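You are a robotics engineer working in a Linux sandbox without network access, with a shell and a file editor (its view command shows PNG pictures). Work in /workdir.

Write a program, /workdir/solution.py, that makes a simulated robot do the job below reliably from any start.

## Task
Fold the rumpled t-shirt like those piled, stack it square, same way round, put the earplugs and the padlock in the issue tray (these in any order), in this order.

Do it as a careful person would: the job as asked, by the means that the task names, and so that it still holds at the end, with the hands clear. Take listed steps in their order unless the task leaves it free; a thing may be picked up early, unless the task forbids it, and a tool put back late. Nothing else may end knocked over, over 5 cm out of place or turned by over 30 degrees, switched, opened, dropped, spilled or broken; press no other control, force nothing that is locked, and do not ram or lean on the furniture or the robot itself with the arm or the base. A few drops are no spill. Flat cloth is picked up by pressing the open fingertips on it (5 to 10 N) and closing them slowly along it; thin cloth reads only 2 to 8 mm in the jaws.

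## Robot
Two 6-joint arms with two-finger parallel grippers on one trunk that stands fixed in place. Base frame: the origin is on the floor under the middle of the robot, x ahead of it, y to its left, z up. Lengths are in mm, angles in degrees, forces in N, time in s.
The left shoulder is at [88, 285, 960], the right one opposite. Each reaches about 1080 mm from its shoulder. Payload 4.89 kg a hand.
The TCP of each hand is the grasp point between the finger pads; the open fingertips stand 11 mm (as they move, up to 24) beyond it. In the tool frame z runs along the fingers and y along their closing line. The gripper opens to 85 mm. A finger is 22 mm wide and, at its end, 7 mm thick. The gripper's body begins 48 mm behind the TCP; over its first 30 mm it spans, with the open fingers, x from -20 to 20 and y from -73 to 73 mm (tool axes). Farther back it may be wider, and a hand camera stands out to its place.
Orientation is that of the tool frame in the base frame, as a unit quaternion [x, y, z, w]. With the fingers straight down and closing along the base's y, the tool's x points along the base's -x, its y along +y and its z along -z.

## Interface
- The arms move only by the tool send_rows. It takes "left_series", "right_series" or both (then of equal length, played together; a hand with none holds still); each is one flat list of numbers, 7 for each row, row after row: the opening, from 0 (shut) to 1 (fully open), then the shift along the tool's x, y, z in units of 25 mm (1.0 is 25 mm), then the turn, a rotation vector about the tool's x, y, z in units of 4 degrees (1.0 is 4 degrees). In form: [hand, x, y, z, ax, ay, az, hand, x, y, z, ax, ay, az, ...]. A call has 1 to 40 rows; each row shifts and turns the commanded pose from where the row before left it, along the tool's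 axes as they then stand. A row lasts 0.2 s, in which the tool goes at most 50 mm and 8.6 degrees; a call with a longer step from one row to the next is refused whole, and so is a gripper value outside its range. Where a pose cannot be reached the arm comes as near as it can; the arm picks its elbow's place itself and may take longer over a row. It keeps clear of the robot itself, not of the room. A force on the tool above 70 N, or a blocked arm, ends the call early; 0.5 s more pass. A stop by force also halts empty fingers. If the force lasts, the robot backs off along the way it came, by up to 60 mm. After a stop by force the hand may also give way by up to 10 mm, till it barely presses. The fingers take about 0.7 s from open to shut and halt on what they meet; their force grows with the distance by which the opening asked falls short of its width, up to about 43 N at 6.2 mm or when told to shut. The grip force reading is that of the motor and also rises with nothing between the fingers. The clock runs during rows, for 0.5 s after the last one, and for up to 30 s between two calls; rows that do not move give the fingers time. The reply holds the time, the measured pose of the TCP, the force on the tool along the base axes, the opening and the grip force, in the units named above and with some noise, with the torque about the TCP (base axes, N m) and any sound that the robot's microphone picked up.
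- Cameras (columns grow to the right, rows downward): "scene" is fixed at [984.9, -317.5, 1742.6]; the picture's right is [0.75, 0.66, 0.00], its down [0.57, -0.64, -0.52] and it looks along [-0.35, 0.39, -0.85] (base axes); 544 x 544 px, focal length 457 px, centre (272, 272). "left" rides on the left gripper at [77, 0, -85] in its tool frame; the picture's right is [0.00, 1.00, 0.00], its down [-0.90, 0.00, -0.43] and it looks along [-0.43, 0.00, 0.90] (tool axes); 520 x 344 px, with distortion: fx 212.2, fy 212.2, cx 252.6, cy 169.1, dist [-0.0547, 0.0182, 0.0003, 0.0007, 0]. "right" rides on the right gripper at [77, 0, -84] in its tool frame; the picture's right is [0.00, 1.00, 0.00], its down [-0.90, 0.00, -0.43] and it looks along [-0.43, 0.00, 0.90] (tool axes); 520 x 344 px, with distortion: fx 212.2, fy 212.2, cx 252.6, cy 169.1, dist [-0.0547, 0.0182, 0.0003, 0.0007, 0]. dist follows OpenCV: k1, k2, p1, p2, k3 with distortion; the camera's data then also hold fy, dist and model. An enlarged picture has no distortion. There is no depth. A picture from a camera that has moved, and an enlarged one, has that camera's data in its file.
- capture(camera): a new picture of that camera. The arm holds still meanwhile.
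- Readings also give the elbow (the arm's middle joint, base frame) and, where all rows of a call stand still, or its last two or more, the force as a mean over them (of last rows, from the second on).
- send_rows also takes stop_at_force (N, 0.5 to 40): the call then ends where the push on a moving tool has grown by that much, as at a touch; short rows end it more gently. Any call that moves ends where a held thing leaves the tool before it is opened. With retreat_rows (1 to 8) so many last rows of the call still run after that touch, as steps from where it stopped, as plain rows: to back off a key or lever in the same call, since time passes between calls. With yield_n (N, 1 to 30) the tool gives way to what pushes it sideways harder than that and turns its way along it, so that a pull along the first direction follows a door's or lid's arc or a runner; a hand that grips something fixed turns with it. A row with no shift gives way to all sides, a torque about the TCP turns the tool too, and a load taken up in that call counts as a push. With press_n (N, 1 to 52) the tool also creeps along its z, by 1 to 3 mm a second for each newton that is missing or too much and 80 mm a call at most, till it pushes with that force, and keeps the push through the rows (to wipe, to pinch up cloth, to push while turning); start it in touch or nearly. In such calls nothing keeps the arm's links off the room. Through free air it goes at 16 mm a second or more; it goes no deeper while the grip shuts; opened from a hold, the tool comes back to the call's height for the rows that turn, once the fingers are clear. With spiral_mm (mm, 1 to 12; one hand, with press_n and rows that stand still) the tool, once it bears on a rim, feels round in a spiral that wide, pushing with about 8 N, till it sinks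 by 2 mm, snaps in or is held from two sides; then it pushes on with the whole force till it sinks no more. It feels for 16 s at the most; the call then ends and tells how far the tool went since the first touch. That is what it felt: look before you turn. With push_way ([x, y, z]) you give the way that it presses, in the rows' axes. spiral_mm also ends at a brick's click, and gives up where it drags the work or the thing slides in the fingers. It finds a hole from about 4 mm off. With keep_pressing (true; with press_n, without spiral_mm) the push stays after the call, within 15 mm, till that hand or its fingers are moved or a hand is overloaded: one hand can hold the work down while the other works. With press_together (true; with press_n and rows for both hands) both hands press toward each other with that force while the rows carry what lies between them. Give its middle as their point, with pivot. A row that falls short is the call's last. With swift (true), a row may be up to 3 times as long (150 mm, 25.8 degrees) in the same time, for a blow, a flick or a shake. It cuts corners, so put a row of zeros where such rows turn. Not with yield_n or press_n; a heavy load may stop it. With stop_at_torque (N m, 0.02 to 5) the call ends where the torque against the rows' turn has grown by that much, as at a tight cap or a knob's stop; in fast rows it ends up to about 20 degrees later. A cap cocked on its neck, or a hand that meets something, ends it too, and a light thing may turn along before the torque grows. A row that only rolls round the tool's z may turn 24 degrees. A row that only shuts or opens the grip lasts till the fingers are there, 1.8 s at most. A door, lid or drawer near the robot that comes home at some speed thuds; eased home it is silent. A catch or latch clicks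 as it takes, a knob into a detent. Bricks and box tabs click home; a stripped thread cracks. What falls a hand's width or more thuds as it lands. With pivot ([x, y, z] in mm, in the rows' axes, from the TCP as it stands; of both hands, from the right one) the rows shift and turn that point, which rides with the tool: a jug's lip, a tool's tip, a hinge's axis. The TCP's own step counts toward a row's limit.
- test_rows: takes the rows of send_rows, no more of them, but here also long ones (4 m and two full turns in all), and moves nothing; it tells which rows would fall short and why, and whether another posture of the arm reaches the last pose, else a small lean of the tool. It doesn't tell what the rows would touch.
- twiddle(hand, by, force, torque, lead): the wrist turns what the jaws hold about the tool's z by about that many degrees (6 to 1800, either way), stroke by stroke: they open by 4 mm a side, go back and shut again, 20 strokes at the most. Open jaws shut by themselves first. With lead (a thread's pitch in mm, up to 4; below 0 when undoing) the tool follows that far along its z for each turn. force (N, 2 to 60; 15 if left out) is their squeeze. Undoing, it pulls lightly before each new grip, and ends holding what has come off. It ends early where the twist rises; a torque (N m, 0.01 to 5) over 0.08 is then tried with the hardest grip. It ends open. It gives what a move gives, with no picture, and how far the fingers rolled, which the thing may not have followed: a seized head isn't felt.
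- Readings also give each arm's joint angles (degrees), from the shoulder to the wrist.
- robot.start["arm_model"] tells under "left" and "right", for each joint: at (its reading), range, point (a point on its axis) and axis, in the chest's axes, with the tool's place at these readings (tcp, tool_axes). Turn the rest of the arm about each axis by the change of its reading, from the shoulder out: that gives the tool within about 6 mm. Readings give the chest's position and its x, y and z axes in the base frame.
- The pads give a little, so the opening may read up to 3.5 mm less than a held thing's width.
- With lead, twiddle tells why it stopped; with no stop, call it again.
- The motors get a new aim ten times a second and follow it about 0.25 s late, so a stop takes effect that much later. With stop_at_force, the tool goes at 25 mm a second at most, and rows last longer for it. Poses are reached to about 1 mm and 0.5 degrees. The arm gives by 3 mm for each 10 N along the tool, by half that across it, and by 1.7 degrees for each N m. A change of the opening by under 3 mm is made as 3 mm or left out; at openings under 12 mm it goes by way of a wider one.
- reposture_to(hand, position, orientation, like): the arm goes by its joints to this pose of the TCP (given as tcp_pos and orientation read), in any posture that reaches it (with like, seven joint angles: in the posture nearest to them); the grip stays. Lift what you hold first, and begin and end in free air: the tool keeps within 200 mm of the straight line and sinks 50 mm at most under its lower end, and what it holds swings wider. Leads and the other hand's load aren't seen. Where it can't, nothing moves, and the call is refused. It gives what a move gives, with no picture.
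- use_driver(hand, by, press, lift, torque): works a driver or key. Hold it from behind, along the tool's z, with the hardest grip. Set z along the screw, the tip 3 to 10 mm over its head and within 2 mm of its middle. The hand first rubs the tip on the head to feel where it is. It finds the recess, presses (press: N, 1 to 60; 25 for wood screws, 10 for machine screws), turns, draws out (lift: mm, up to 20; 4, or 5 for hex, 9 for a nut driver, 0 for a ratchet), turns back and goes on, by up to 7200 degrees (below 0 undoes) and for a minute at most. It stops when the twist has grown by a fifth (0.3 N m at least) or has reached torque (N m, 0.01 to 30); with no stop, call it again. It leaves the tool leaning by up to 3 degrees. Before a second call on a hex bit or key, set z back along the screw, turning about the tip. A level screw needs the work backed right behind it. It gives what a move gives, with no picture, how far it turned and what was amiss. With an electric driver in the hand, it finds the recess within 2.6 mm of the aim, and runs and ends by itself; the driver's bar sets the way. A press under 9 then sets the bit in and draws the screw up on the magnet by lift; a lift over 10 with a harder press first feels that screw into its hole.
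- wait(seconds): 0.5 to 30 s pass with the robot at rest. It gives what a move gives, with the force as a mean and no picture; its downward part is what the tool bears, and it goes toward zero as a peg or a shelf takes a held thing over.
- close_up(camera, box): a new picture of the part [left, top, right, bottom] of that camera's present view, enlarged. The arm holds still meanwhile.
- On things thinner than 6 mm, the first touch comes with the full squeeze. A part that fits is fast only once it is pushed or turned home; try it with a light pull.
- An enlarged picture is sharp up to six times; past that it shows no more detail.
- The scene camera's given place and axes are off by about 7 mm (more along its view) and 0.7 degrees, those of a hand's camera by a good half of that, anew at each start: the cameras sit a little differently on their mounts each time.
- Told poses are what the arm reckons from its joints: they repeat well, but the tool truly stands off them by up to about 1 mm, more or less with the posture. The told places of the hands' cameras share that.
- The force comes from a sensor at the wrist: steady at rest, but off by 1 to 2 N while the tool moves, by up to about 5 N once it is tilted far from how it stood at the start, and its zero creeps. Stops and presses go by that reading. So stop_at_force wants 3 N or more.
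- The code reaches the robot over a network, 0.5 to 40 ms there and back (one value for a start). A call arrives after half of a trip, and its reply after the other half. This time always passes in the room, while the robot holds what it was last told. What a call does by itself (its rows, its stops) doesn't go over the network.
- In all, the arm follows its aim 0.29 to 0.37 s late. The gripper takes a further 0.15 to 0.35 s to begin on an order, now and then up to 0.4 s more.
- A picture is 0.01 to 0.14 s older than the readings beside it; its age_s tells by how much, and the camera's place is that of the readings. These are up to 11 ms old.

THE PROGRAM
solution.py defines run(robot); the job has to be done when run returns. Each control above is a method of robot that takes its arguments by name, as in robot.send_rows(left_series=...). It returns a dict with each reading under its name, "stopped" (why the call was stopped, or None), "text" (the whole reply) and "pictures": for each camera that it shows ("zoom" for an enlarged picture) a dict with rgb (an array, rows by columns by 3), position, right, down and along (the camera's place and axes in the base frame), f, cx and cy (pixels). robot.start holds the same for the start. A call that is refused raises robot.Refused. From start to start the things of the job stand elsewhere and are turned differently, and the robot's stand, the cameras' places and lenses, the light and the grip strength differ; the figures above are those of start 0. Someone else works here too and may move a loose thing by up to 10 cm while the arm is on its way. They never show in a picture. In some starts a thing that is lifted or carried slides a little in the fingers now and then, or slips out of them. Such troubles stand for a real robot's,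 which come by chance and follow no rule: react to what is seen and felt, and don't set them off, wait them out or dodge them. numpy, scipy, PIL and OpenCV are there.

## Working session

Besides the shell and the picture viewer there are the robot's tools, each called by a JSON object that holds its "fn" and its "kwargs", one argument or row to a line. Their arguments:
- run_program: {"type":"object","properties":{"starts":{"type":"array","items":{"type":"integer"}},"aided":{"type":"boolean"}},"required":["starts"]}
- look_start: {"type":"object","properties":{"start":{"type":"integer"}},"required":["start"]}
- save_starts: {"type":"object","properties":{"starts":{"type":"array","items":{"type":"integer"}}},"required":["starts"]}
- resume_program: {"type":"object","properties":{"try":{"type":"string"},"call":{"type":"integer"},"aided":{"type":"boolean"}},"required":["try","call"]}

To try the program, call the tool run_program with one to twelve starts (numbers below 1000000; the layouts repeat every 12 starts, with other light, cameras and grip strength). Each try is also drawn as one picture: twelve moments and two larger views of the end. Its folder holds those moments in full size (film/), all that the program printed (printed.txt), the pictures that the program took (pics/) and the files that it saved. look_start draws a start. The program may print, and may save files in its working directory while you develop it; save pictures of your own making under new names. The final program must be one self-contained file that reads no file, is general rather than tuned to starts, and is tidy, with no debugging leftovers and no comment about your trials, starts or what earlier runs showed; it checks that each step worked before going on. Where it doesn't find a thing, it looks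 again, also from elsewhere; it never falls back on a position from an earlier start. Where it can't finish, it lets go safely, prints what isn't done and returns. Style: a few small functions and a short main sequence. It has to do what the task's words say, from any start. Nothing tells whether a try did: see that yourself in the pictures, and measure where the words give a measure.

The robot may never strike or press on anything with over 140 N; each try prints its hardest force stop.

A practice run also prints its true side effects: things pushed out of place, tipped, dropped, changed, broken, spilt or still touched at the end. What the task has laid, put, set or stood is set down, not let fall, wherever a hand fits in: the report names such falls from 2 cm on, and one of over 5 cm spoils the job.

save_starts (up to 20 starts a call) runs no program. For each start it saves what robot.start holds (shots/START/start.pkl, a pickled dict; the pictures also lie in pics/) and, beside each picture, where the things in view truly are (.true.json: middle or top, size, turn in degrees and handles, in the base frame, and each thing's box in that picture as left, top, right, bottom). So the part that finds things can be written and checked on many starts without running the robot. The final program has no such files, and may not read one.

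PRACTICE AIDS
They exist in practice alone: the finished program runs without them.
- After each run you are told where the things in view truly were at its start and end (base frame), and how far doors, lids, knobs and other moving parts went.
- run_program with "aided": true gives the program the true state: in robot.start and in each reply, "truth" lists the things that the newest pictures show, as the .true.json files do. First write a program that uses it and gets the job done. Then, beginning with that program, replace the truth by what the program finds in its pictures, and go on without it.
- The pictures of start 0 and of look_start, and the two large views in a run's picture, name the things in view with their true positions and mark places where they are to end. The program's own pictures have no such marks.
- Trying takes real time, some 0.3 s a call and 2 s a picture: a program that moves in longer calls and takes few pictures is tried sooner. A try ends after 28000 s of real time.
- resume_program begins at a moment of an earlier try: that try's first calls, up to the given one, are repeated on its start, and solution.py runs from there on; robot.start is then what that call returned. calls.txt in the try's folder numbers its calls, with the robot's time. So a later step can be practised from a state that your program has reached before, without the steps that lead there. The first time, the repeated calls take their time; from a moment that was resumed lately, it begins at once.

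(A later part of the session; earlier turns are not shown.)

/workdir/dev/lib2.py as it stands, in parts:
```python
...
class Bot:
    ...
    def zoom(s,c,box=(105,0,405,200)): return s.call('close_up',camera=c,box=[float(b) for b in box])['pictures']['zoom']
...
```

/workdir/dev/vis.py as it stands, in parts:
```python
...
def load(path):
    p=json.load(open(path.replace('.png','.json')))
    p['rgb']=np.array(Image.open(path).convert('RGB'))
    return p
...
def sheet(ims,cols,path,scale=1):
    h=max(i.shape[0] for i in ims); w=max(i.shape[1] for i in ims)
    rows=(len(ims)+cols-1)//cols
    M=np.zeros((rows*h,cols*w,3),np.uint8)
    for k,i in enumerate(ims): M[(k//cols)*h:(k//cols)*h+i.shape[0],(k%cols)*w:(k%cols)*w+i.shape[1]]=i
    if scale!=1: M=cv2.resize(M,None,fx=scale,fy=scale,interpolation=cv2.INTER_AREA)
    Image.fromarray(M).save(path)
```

View /workdir/pics/t.png

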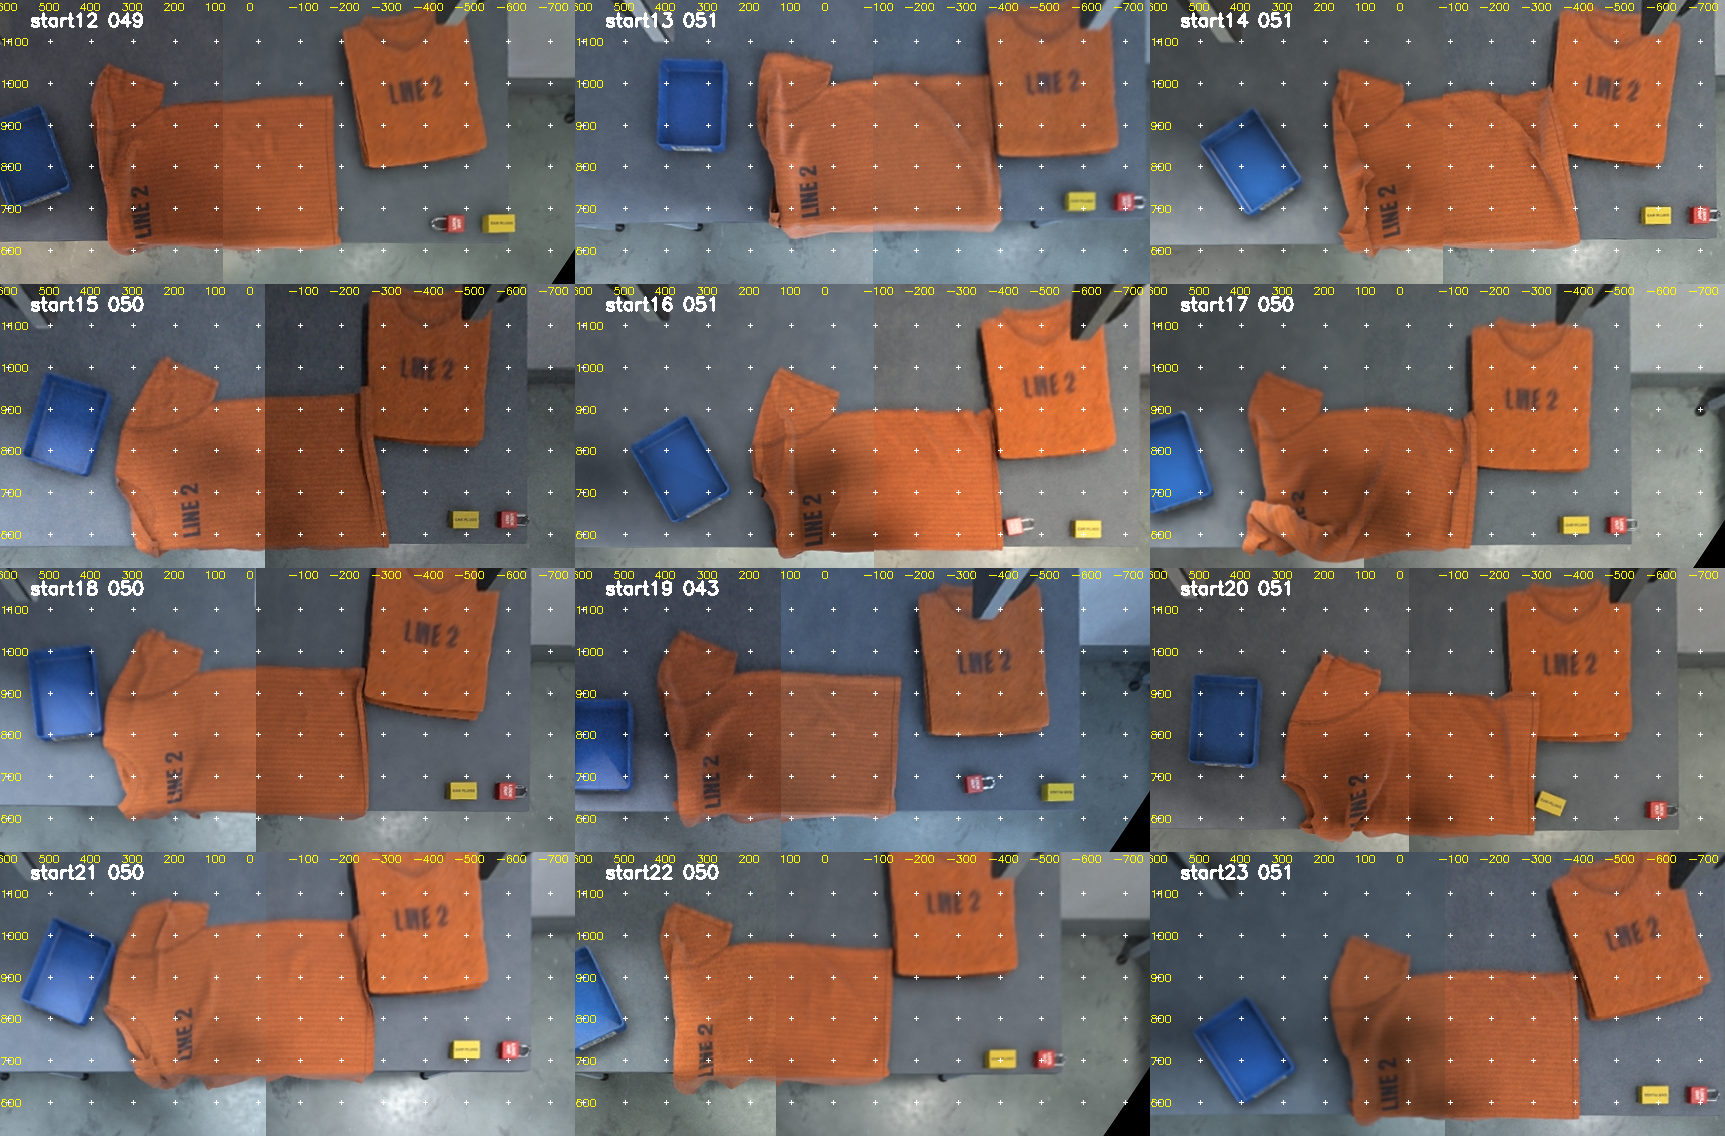

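```bash
cd /workdir; python dev/mos.py 009 2,3,4 3 2.4 12,19,22; cp pics/t.png pics/t1.png; python - <<'E'
import sys; sys.path.insert(0,'dev')
from vis import *
import glob
ims=[]
for k in (12,19,22):
    fs=sorted(glob.glob(f'runs/009_start{k}/pics/*zoom.png')); print(fs)
    ims+=[load(f)['rgb'][::-1,::-1] for f in fs[:4]]
sheet(ims,4,'pics/t2.png',.9)
E
```

```text
['runs/009_start12/pics/070_zoom.png', 'runs/009_start12/pics/086_zoom.png', 'runs/009_start12/pics/087_zoom.png', 'runs/009_start12/pics/102_zoom.png']
['runs/009_start19/pics/065_zoom.png', 'runs/009_start19/pics/081_zoom.png', 'runs/009_start19/pics/082_zoom.png', 'runs/009_start19/pics/098_zoom.png', 'runs/009_start19/pics/125_zoom.png', 'runs/009_start19/pics/135_zoom.png']
['runs/009_start22/pics/072_zoom.png', 'runs/009_start22/pics/088_zoom.png', 'runs/009_start22/pics/089_zoom.png', 'runs/009_start22/pics/105_zoom.png']
```

View /workdir/pics/t2.png

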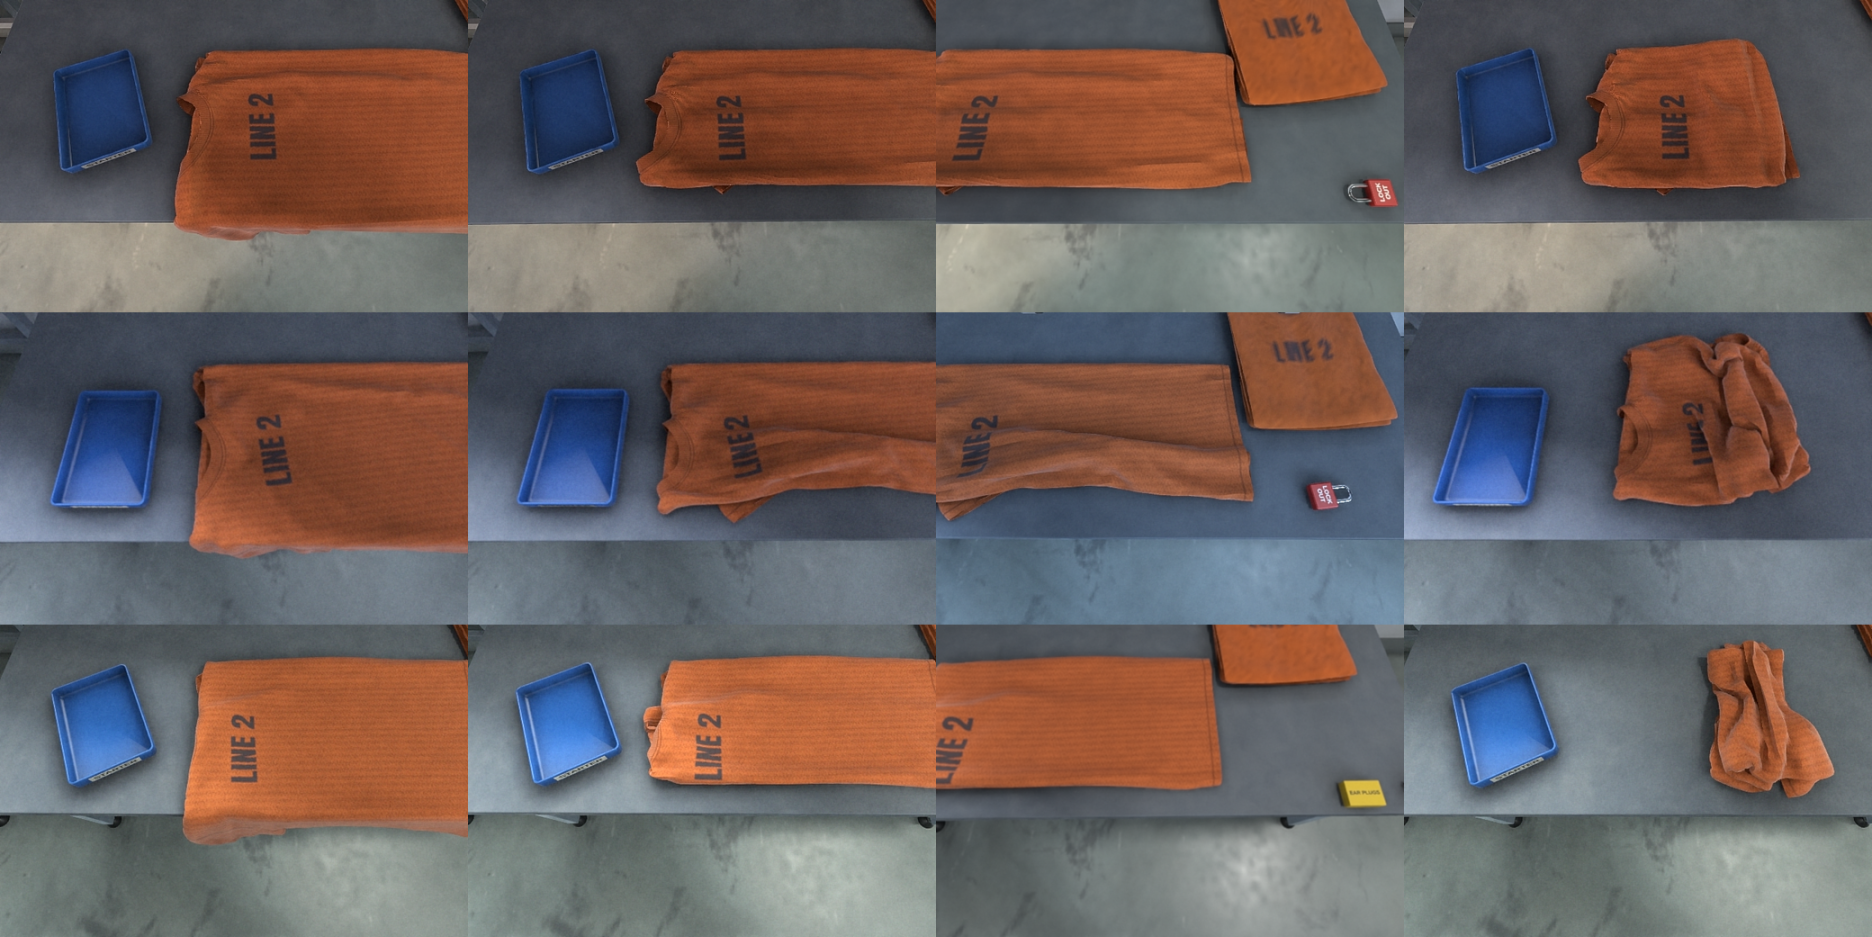

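```bash
cd /workdir; for k in 12 13 14 15 16 17 18 19 20 21 22 23; do grep -E "layout|taut|hang own|laid t|spread own|stopped|short" runs/009_start$k/log.txt | head -6 | sed 's/wall=[0-9]* //; s/F \[[^]]*\]//g; s/lift2.*//' | cut -c1-150 | grep -v "#4[0-9] taut"; done; python - <<'E'
import sys; sys.path.insert(0,'dev')
from vis import *
import glob
ims=[]
for k in (12,14,15,19,21,22):
    fs=sorted(glob.glob(f'runs/009_start{k}/pics/*scene.png'))
    im=load(fs[2])['rgb']; cv2.putText(im,str(k),(10,30),0,1,(255,255,0),2); ims.append(im)
sheet(ims,3,'pics/t.png',.9)
E
```

```text
layout 0 dragy 0 
#32 taut t=65.2 | l [851, 366, 1333]  w 4.8 g 27.2 | r [851, -180, 1328]  w 3.3 g 26.6
    hang own [[867, -168, 1300], [874, -152, 841], [923, 342, 797], [871, 386, 1240]] neck [836, 376, 1136] open 0.09 top 1350.0
#34 laid t=73.5 | l [569, 357, 700]  w 4.8 g 26.9 | r [571, -197, 702]  w 2.4 g 26.3
    spread own [[627, -183, 612], [968, -175, 750], [1021, 375, 743], [588, 313, 465]] neck [682, 337, 742] open 0.61 top 788.0
layout 1 dragy 60 
#32 taut t=71.0 | l [852, 214, 1332]  w 5.2 g 20.1 | r [850, -330, 1330]  w 2.9 g 8.2
    hang own [[868, -325, 1308], [860, -322, 852], [881, 192, 782], [887, 228, 1238]] neck [877, 235, 1117] open 0.1 top 1348.0
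#34 laid t=79.6 | l [618, 144, 700]  w 5.2 g 20.1 | r [617, -408, 701]  w 3.2 g 8.8
    spread own [[672, -391, 623], [1015, -374, 743], [1072, 156, 747], [659, 84, 478]] neck [761, 144, 749] open 0.6 top 787.0
layout 2 dragy 120 
#32 taut t=67.6 | l [851, 259, 1331]  w 4.3 g 38.1 | r [850, -289, 1330]  w 2.3 g 11.7
    hang own [[872, -280, 1312], [869, -270, 851], [861, 223, 787], [886, 275, 1238]] neck [904, 275, 1125] open 0.1 top 1351.0
#34 laid t=76.3 | l [583, 122, 700]  w 4.3 g 38.0 | r [580, -429, 700]  w 2.3 g 11.0
    spread own [[631, -416, 651], [983, -344, 765], [1021, 165, 755], [613, 67, 476]] neck [712, 130, 766] open 0.61 top 787.0
layout 3 dragy 0 
#32 taut t=64.9 | l [850, 271, 1333]  w 5.7 g 20.7 | r [851, -279, 1330]  w 2.3 g 21.3
    hang own [[872, -265, 1316], [871, -267, 850], [851, 250, 789], [882, 274, 1238]] neck [935, 232, 1135] open 0.09 top 1350.0
  stopped: stopped in row 39 (left hand): the force on the tool passed its limit at 74 N (the readings are from
#34 laid t=73.0 | l [545, 254, 757]  w 5.3 g 20.7 | r [541, -302, 733]  w 2.3 g 20.7
    spread own [[574, -306, 629], [923, -268, 792], [1001, 237, 752], [562, 183, 478]] neck [651, 291, 767] open 0.68 top 794.0
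layout 4 dragy 60 
#32 taut t=69.5 | l [850, 213, 1332]  w 4.4 g 23.3 | r [855, -334, 1329]  w 3.7 g 8.8
    hang own [[872, -326, 1306], [872, -313, 851], [921, 178, 796], [889, 224, 1237]] neck [843, 219, 1130] open 0.09 top 1353.0
#34 laid t=78.3 | l [520, 139, 700]  w 4.8 g 22.7 | r [518, -415, 701]  w 2.8 g 22.4
    spread own [[561, -406, 592], [899, -377, 756], [976, 147, 750], [544, 101, 466]] neck [636, 140, 742] open 0.61 top 783.0
layout 5 dragy 120 
#32 taut t=72.1 | l [849, 445, 1333]  w 4.8 g 22.9 | r [848, -96, 1330]  w 2.4 g 22.9
    hang own [[870, -90, 1309], [873, -84, 850], [914, 418, 792], [877, 461, 1243]] neck [824, 444, 1131] open 0.09 top 1353.0
#34 laid t=80.6 | l [523, 319, 700]  w 4.8 g 23.0 | r [523, -231, 702]  w 2.4 g 23.2
    spread own [[570, -95, 589], [870, -151, 796], [975, 348, 747], [567, 388, 750]] neck [652, 287, 742] open 0.56 top 826.0
layout 6 dragy 0 
#32 taut t=66.2 | l [851, 289, 1333]  w 4.3 g 42.8 | r [850, -260, 1330]  w 2.3 g 42.7
    hang own [[864, -255, 1304], [869, -239, 847], [865, 253, 790], [883, 304, 1240]] neck [913, 327, 1130] open 0.09 top 1352.0
#34 laid t=74.5 | l [576, 277, 701]  w 4.3 g 42.2 | r [576, -282, 700]  w 2.0 g 42.7
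    spread own [[608, -255, 597], [946, -252, 757], [1031, 270, 748], [624, 227, 469]] neck [708, 294, 742] open 0.63 top 768.0
  short: {'left': array([852., 345., 785.]), 'right': array([ 854., -232.,  785.])} ['time: 85.4', "left joints allow a turn about the tool's z of: [2
layout 7 dragy 60 
#27 taut t=56.3 | l [850, 436, 1332]  w 4.4 g 36.7 | r [851, -102, 1332]  w 2.4 g 36.9
    hang own [[868, -96, 1309], [876, -95, 853], [916, 414, 790], [877, 455, 1240]] neck [825, 438, 1127] open 0.09 top 1352.0
#29 laid t=64.5 | l [572, 368, 699]  w 4.4 g 36.7 | r [572, -177, 701]  w 2.0 g 36.6
    spread own [[620, -132, 595], [937, -165, 754], [1025, 386, 743], [596, 331, 470]] neck [702, 340, 742] open 0.59 top 779.0
layout 8 dragy 120 
#32 taut t=68.4 | l [848, 341, 1332]  w 5.2 g 18.8 | r [856, -210, 1330]  w 2.3 g 25.9
    hang own [[875, -206, 1312], [865, -190, 851], [864, 308, 789], [868, 356, 1241]] neck [891, 376, 1129] open 0.09 top 1351.0
#35 laid t=77.8 | l [524, 208, 699]  w 5.6 g 18.9 | r [523, -354, 702]  w 2.3 g 26.1
    spread own [[575, -265, 595], [868, -309, 784], [976, 203, 765], [553, 144, 488]] neck [625, 250, 742] open 0.62 top 788.0
layout 9 dragy 0 
#32 taut t=67.5 | l [851, 263, 1332]  w 4.1 g 32.7 | r [852, -282, 1329]  w 4.3 g 10.6
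    hang own [[866, -269, 1305], [882, -259, 835], [857, 255, 776], [886, 277, 1233]] neck [942, 253, 1113] open 0.09 top 1346.0
#34 laid t=75.6 | l [627, 250, 701]  w 4.1 g 33.1 | r [625, -302, 701]  w 4.3 g 9.3
    spread own [[649, -250, 611], [1015, -250, 787], [1043, 239, 741], [665, 207, 488]] neck [747, 313, 771] open 0.65 top 792.0
layout 10 dragy 60 
#32 taut t=67.0 | l [846, 446, 1331]  w 4.8 g 24.3 | r [850, -93, 1333]  w 3.2 g 36.9
    hang own [[863, -84, 1298], [869, -78, 844], [915, 430, 798], [871, 461, 1241]] neck [818, 428, 1136] open 0.09 top 1352.0
#34 laid t=75.3 | l [609, 378, 699]  w 4.8 g 24.8 | r [610, -171, 701]  w 3.2 g 36.4
    spread own [[669, -97, 555], [963, -141, 751], [1052, 397, 749], [631, 357, 451]] neck [729, 328, 742] open 0.52 top 778.0
layout 11 dragy 120 
#32 taut t=71.3 | l [847, 248, 1333]  w 4.8 g 23.6 | r [850, -291, 1331]  w 3.5 g 24.2
    hang own [[866, -283, 1309], [873, -283, 857], [876, 211, 785], [869, 274, 1244]] neck [859, 292, 1128] open 0.09 top 1354.0
#34 laid t=80.0 | l [527, 119, 700]  w 4.8 g 24.0 | r [523, -426, 703]  w 3.2 g 24.4
    spread own [[568, -392, 603], [904, -388, 752], [977, 149, 749], [549, 81, 480]] neck [658, 102, 742] open 0.61 top 777.0
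```

View /workdir/pics/t.png

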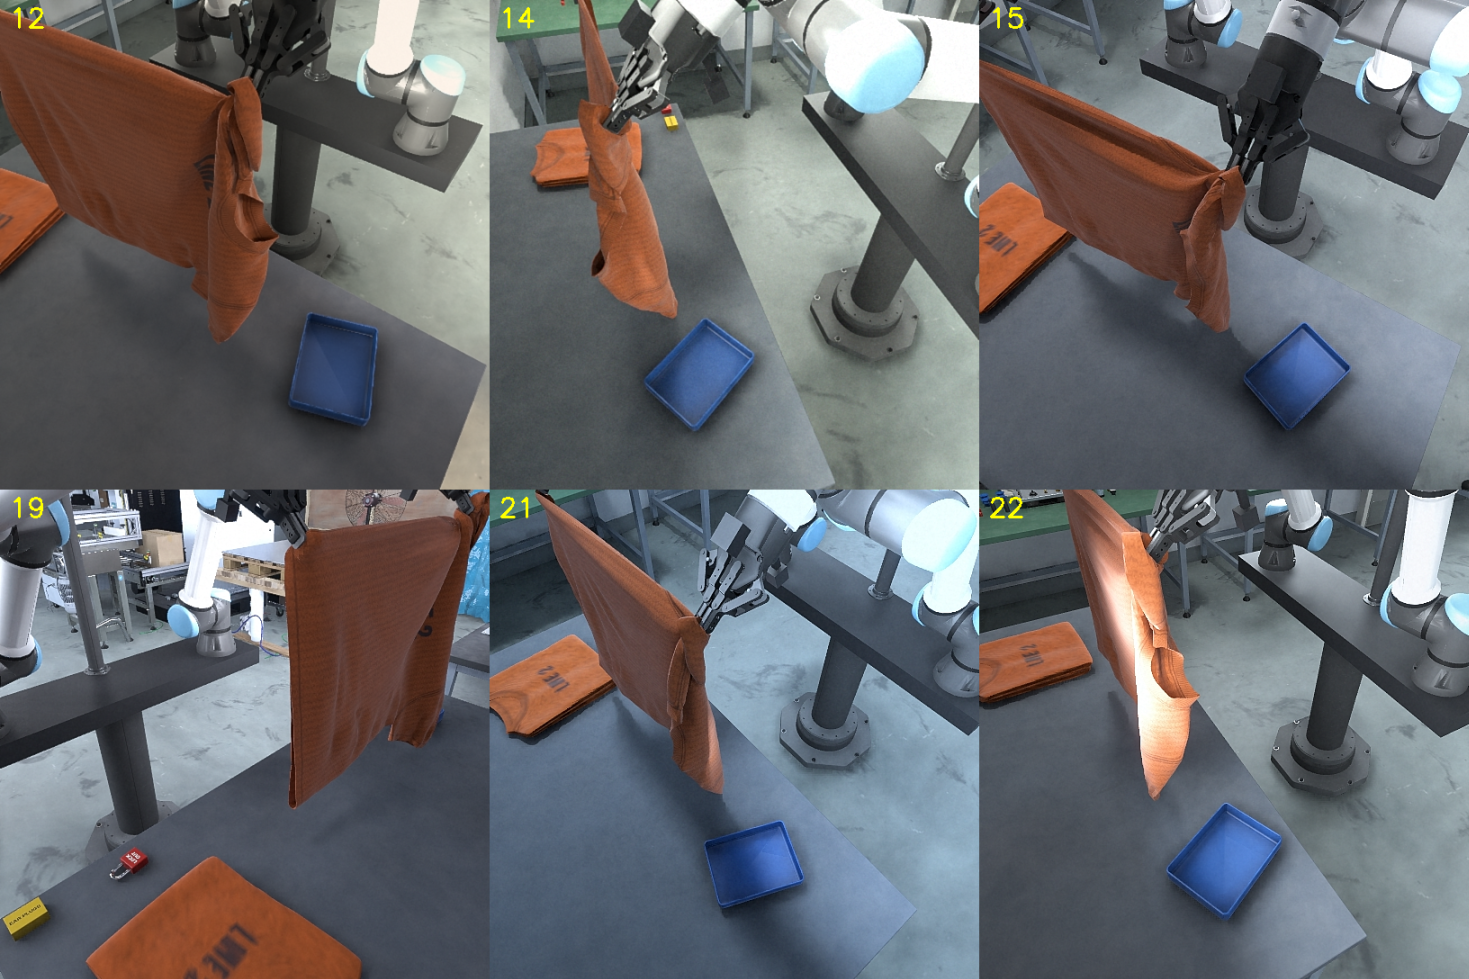

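```bash
cd /workdir && ls . dev runs | head -120 && cat dev/lib2.py
```

```text
.:
dev
pics
runs
shots
solution.py
start0

dev:
col.py
e1.py
e2.py
e3.py
e4.py
e5.py
fake.py
lib0.py
lib1.py
lib2.py
mos.py
show.py
stage.py
vis.py

runs:
002_start8
003_start8
004_start0
004_start5
004_start7
005_start0
005_start1
005_start10
005_start11
005_start2
005_start3
005_start4
005_start5
005_start6
005_start7
005_start8
005_start9
006_start0
006_start1
006_start10
006_start11
006_start2
006_start3
006_start4
006_start5
006_start6
006_start7
006_start8
006_start9
007_start0
008_start0
009_start12
009_start13
009_start14
009_start15
009_start16
009_start17
009_start18
009_start19
009_start20
009_start21
009_start22
009_start23
import numpy as np, cv2, time, traceback
from scipy import ndimage
from scipy.spatial.transform import Rotation as Rot
HANDS=('left','right')
DOWN=Rot.from_quat([0,1,0,0])
TABLE=740
T0=time.time()
np.set_printoptions(precision=0,suppress=True,linewidth=200)
def log(*a):
    with open('log.txt','a') as f: print(*a,file=f)
def V(*a): return np.hstack(a).astype(float)
def unit(v): return np.asarray(v,float)/np.linalg.norm(v)
def way(a): return np.array([np.cos(np.radians(a)),np.sin(np.radians(a))])
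def angle(v): return np.degrees(np.arctan2(v[1],v[0]))
def wrap(a,m=180): return (a+m/2)%m-m/2
def Rz(a): return Rot.from_euler('z',a,degrees=True)
def tilting(tilt,toward): return Rot.from_rotvec(np.radians(tilt)[...,None]*V(way(toward-90),0))
def aim(yaw=0,tilt=0,toward=None): return tilting(np.array(tilt),yaw if toward is None else toward)*Rz(yaw)*DOWN
def base(h): return V(60,420 if h=='left' else -420,960)
def heading(h,p): return angle(p[:2]-base(h)[:2])
def stretch(h,p,d):
    W=p-242*d-base(h)
    q=np.arctan2(W[:,1],W[:,0])+np.sign(base(h)[1])*np.arcsin(134/np.hypot(W[:,0],W[:,1]))
    n=np.stack([-np.sin(q),np.cos(q),0*q],1); a=np.cross(d,n); a/=np.linalg.norm(a,axis=1,keepdims=True)
    w=W-100*a
    return np.sqrt((w*w).sum(1)-(w*n).sum(1)**2)
def leaned(h,p,R,toward=None):
    Rs=tilting(np.arange(0,86.),heading(h,p) if toward is None else toward)*R
    s=stretch(h,p,Rs.apply([0,0,1]))
    return Rs[int(np.argmin(np.maximum(s,801)))]
def reaches(h,p): return stretch(h,p,leaned(h,p,aim()).apply([[0,0,1]]))[0]<=802
def between(a,b,t):
    return a[0]+(b[0]-a[0])*t, a[1]*Rot.from_rotvec((a[1].inv()*b[1]).as_rotvec()*t), a[2]+(b[2]-a[2])*t
def resample(ways,step):
    """ways: hand -> poses, the first is the present one"""
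    out={h:[w[0]] for h,w in ways.items()}
    for k in range(1,len(next(iter(ways.values())))):
        n=int(np.ceil(max(max(np.linalg.norm(w[k][0]-w[k-1][0])/step,np.degrees((w[k-1][1].inv()*w[k][1]).magnitude())/8.4,1) for w in ways.values())-1e-6))
        for h,w in ways.items(): out[h]+=[between(w[k-1],w[k],i/n) for i in range(1,n+1)]
    return out
def smoothed(w,n):
    w=[w[0]]*(n-1)+w+[w[-1]]*(n-1)
    return [(np.mean([q[0] for q in w[i:i+n]],0),Rot.concatenate([q[1] for q in w[i:i+n]]).mean(),w[i+n-1][2]) for i in range(len(w)-n+1)]
class Bot:
    def __init__(s,robot):
        s.r=robot; s.last=robot.start; s.things={}; s.calls=0; s.note(robot.start)
        s.grip={h:(0.0 if s.last[h+'_gripper_width']<10 else min(1,s.last[h+'_gripper_width']/85)) for h in HANDS}
        s.p={}; s.R={}; s.Rn={}; s.sync(HANDS)
    def sync(s,hands):
        for h in hands:
            s.p[h]=np.array(s.last[h+'_tcp_pos'],float)
            s.R[h]=s.Rn[h]=Rot.from_quat(s.last[h+'_orientation'])
    def note(s,rep):
        if 'left_tcp_pos' in rep: s.last=rep
        for t in rep.get('truth') or []:
            if 'centre' not in t: continue
            n=t['name']
            k='shirt' if 'rumpled' in n else ('pile' if t['centre'][2]>760 else 'pile0') if 'folded' in n else 'tray' if 'tray' in n else n
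            s.things[k]=t
        return rep
    def call(s,name,**kw):
        s.calls+=1; return s.note(getattr(s.r,name)(**kw))
    def play(s,paths,**kw):
        n=len(next(iter(paths.values())))
        for a in range(0,n,40):
            args={}
            for h,path in paths.items():
                rows=[]
                for p,R,g in path[a:a+40]:
                    rows+=[min(1,max(0,g)),*(s.R[h].inv().apply(p-s.p[h])/25),*((s.R[h].inv()*R).as_rotvec(degrees=True)/4)]
                    s.p[h],s.R[h],s.grip[h]=np.array(p,float),R,g
                args[h+'_series']=[float(v) for v in rows]
            rep=s.call('send_rows',**args,**kw)
            if rep['stopped']:
                if 'as was asked' not in rep['stopped']: log('  stopped:',rep['stopped'][:100])
                s.sync(paths); return rep
            if 'press_n' in kw: s.sync(paths)
            elif 'out of reach' in rep['text'] or max(np.linalg.norm(s.p[h]-s.last[h+'_tcp_pos']) for h in paths)>14:
                log('  short:',{h:s.p[h] for h in paths},[l[:200] for l in rep['text'].split('\n') if not l.startswith(('left_','right_','chest'))]); s.sync(paths); return rep
        return rep
    def go(s,step=48,smooth=1,**kw):
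        ways={}
        for h in HANDS:
            if h not in kw: continue
            w=kw.pop(h); cur=(s.p[h],s.Rn[h],s.grip[h]); ways[h]=[cur]
            for q in (w if isinstance(w,list) else [w]):
                cur=tuple(c if n is None else n for c,n in zip(cur,tuple(q)+(None,None)))
                ways[h].append(cur)
            s.Rn[h]=cur[1]
        ways={h:smoothed(w,smooth) for h,w in resample(ways,step).items()}
        ways={h:[(w[0][0],s.R[h],w[0][2])]+[(p,leaned(h,p,R),g) for p,R,g in w[1:]] for h,w in ways.items()}
        return s.play({h:w[1:] for h,w in resample(ways,49).items()},**kw)
    def show(s,tag=''):
        L=s.last
        log(f"#{s.calls} {tag} t={L['time']} wall={time.time()-T0:.0f}",*[f"| {h[0]} {np.round(L[h+'_tcp_pos']).astype(int).tolist()} F {np.round(L[h+'_contact_force']).astype(int).tolist()} w {L[h+'_gripper_width']} g {L[h+'_gripper_force']}" for h in HANDS])
    def cap(s,c): return s.call('capture',camera=c)['pictures'][c]
    def zoom(s,c,box=(105,0,405,200)): return s.call('close_up',camera=c,box=[float(b) for b in box])['pictures']['zoom']
    def state(s,tag=''):
        t=s.things['shirt']; i=lambda v:np.round(v).astype(int).tolist()
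        log('   ',tag,'own',i(t['own_corners']),'neck',i(t['neck']),'open',t['lies_open'],'top',t['top_z'])
    def own(s): return [np.array(c[:2]) for c in s.things['shirt']['own_corners']]
    def width(s,h): return s.last[h+'_gripper_width']
    def pinch(s,spots,wide=.5,z=TABLE,slide=(0,0),above=45):
        """spots: hand -> (xy,R)"""
        s.go(**{h:[(V(xy,z+110),R,wide),(V(xy,z+above),)] for h,(xy,R) in spots.items()})
        for h,(xy,R) in spots.items(): s.go(**{h:(V(xy,z+8),)},step=5,stop_at_force=4)
        s.show('touch')
        n=3 if np.any(slide) else 0
        s.play({h:[(s.p[h]+V(slide,0)*i/n,s.R[h],wide) for i in range(1,n+1)]+[(s.p[h]+V(slide,0),s.R[h],0)] for h in spots},press_n=7)
        s.show('shut')
        return all(s.width(h)>1 for h in spots)
    def release(s,hands=HANDS,g=.4,up=70):
        s.go(**{h:(None,None,g) for h in hands})
        s.go(**{h:(s.p[h]+[0,0,up],) for h in hands},step=25)
    def look(s,yl,yr,z=744,x=690):
        s.go(left=(V(x,yl,1255),aim(0,5),1),right=(V(x,yr,1255),aim(0,5),1))
        A,B=top_view(s.cap('left'),z),top_view(s.cap('right'),z)
        return np.where((GY>(yl+yr)/2)[...,None],A,B)
CELL=2
GX,GY=np.meshgrid(np.arange(480,1480,CELL),np.arange(-840,900,CELL),indexing='ij')
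def project(p,P):
    P=np.asarray(P,float)-np.asarray(p['position'])
    z=np.maximum(P@np.asarray(p['along']),1)
    x=P@np.asarray(p['right'])/z; y=P@np.asarray(p['down'])/z
    if p.get('dist') is not None:
        k1,k2,p1,p2,k3=p['dist']; r2=np.minimum(x*x+y*y,4)
        k=1+k1*r2+k2*r2*r2+k3*r2**3
        x,y=x*k+2*p1*x*y+p2*(r2+2*x*x), y*k+p1*(r2+2*y*y)+2*p2*x*y
    return np.stack([p['cx']+p['f']*x,p['cy']+p.get('fy',p['f'])*y],-1)
def top_view(p,z):
    uv=(project(p,np.stack([GX,GY,np.full_like(GX,z)],-1))-.5).astype(np.float32)
    return cv2.remap(p['rgb'],uv[...,0],uv[...,1],cv2.INTER_LINEAR)
def orange(im):
    r,g,b=np.moveaxis(cv2.GaussianBlur(im.astype(np.float32),(0,0),1),2,0)
    return (r-b>.3*r+6)&(g-b>.14*(r-b))&(g-b<.55*(r-b))
def blob(m):
    lab,n=ndimage.label(ndimage.binary_opening(m,iterations=2))
    return ndimage.binary_fill_holes(lab==1+np.argmax(np.bincount(lab.ravel())[1:]))
def inside(m,P): return ndimage.map_coordinates(m,((np.asarray(P)-[GX[0,0],GY[0,0]])/CELL).T,order=0)>0
def ends(m,p,u):
    t=np.arange(-900,900,1.); on=ndimage.binary_closing(inside(m,p+t[:,None]*u),np.ones(25))
    lab,n=ndimage.label(on); t=t[lab==1+np.argmax(np.bincount(lab)[1:])]
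    return p+t[0]*u,p+t[-1]*u
def fit(P,tol=6):
    """robust line through ordered points: (point, direction)"""
    P=np.asarray(P,float); best=None
    for i in range(0,len(P),3):
        for j in range(i+len(P)//3,len(P),3):
            u=unit(P[j]-P[i]); d=abs((P-P[i])@[-u[1],u[0]]); c=np.minimum(d,tol).sum()
            if best is None or c<best[0]: best=(c,d<tol)
    Q=P[best[1]]; u=np.linalg.svd(Q-Q.mean(0),full_matrices=False)[2][0]
    return Q.mean(0),u*np.sign(u@(P[-1]-P[0]))
def far_line(m,y0,y1):
    js=[j for j in range(0,m.shape[1],3) if y0<GY[0,j]<y1 and m[:,j].any()]
    return fit([(GX[m[:,j],j].max()+1,GY[0,j]) for j in js])
def rigid(A,B):
    A,B=np.array(A)[:,:2],np.array(B)[:,:2]
    a=(A-A.mean(0))@[1,1j]; b=(B-B.mean(0))@[1,1j]
    r=(b*a.conj()).sum(); r/=abs(r)
    def f(p):
        q=((np.array(p)-A.mean(0))@[1,1j])*r
        return np.array([q.real,q.imag])+B.mean(0)
    return f,np.degrees(np.angle(r))
OWN8=[[628.0, 205.0, 743.0], [730.0, 20.0, 755.0], [690.0, 140.0, 741.0], [698.0, 311.0, 741.0]]
CENT={0:(859,139),1:(867,0),2:(821,0),3:(771,103),4:(777,-17),5:(726,194),6:(846,115),7:(792,136),8:(728,80),9:(886,98),10:(855,205),11:(774,-9)}
EDGE={0:622,1:668,2:632,3:585,4:570,5:575,6:625,7:622,8:575,9:675,10:660,11:578}
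LEFT=[775,650,640,745,625,835,755,805,750,750,840,660]
TRAY=[440,258,270,340,255,460,360,480,350,335,490,265]
def which(b): return min(CENT,key=lambda k:np.hypot(*(np.array(CENT[k])-b.things['shirt']['centre'][:2])))
def park(b,k):
    xe=EDGE[k]; y=LEFT[k]-1400+60
    for n in sorted(('earplugs','padlock'),key=lambda n:b.things[n]['centre'][1]):
        t=b.things[n]; c=np.array(t['centre'][:2])
        if c[1]<TRAY[k]-820 or c[1]<y+20: y=c[1]+110 if c[1]<y+100 else y; continue
        along=t['yaw']+(90 if n=='padlock' else 0)
        if n=='padlock': c=c-16*way(along)
        yaw=wrap(along-90)+90
        b.go(right=[(V(c,860),aim(yaw),.72),(V(c,767),)]); b.go(right=(None,None,0))
        q=[xe+42,y]
        b.go(right=[(V(c,830),),(V(q,830),aim(90)),(V(q,768),)]); b.release(['right'],.68); y+=105
def drag(b,q,d,top=779,n=10):
    q=np.array(q,float); yaw=heading('right',q+np.array(d)/2)
    R=min((leaned('right',V(p,top+10),aim(yaw),yaw) for p in (q,q+d)),key=lambda R:-R.apply([0,0,1])[2])
    b.go(right=[(V(q,top+100),R,1),(V(q,top+32),)]); b.go(right=(V(q,top-10),),step=5,stop_at_force=4)
    p=b.p['right']; m=int(np.linalg.norm(d)/16)+1
    b.play({'right':[(p+V(d,0)*i/m,R,1) for i in [0]+list(range(m+1))]},press_n=n); b.show('dragged')
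    b.go(right=(b.p['right']+[0,0,80],))
def run(robot):
    b=Bot(robot)
    try: main(b)
    except Exception: log(traceback.format_exc()); print('error')
    b.show('end')
```

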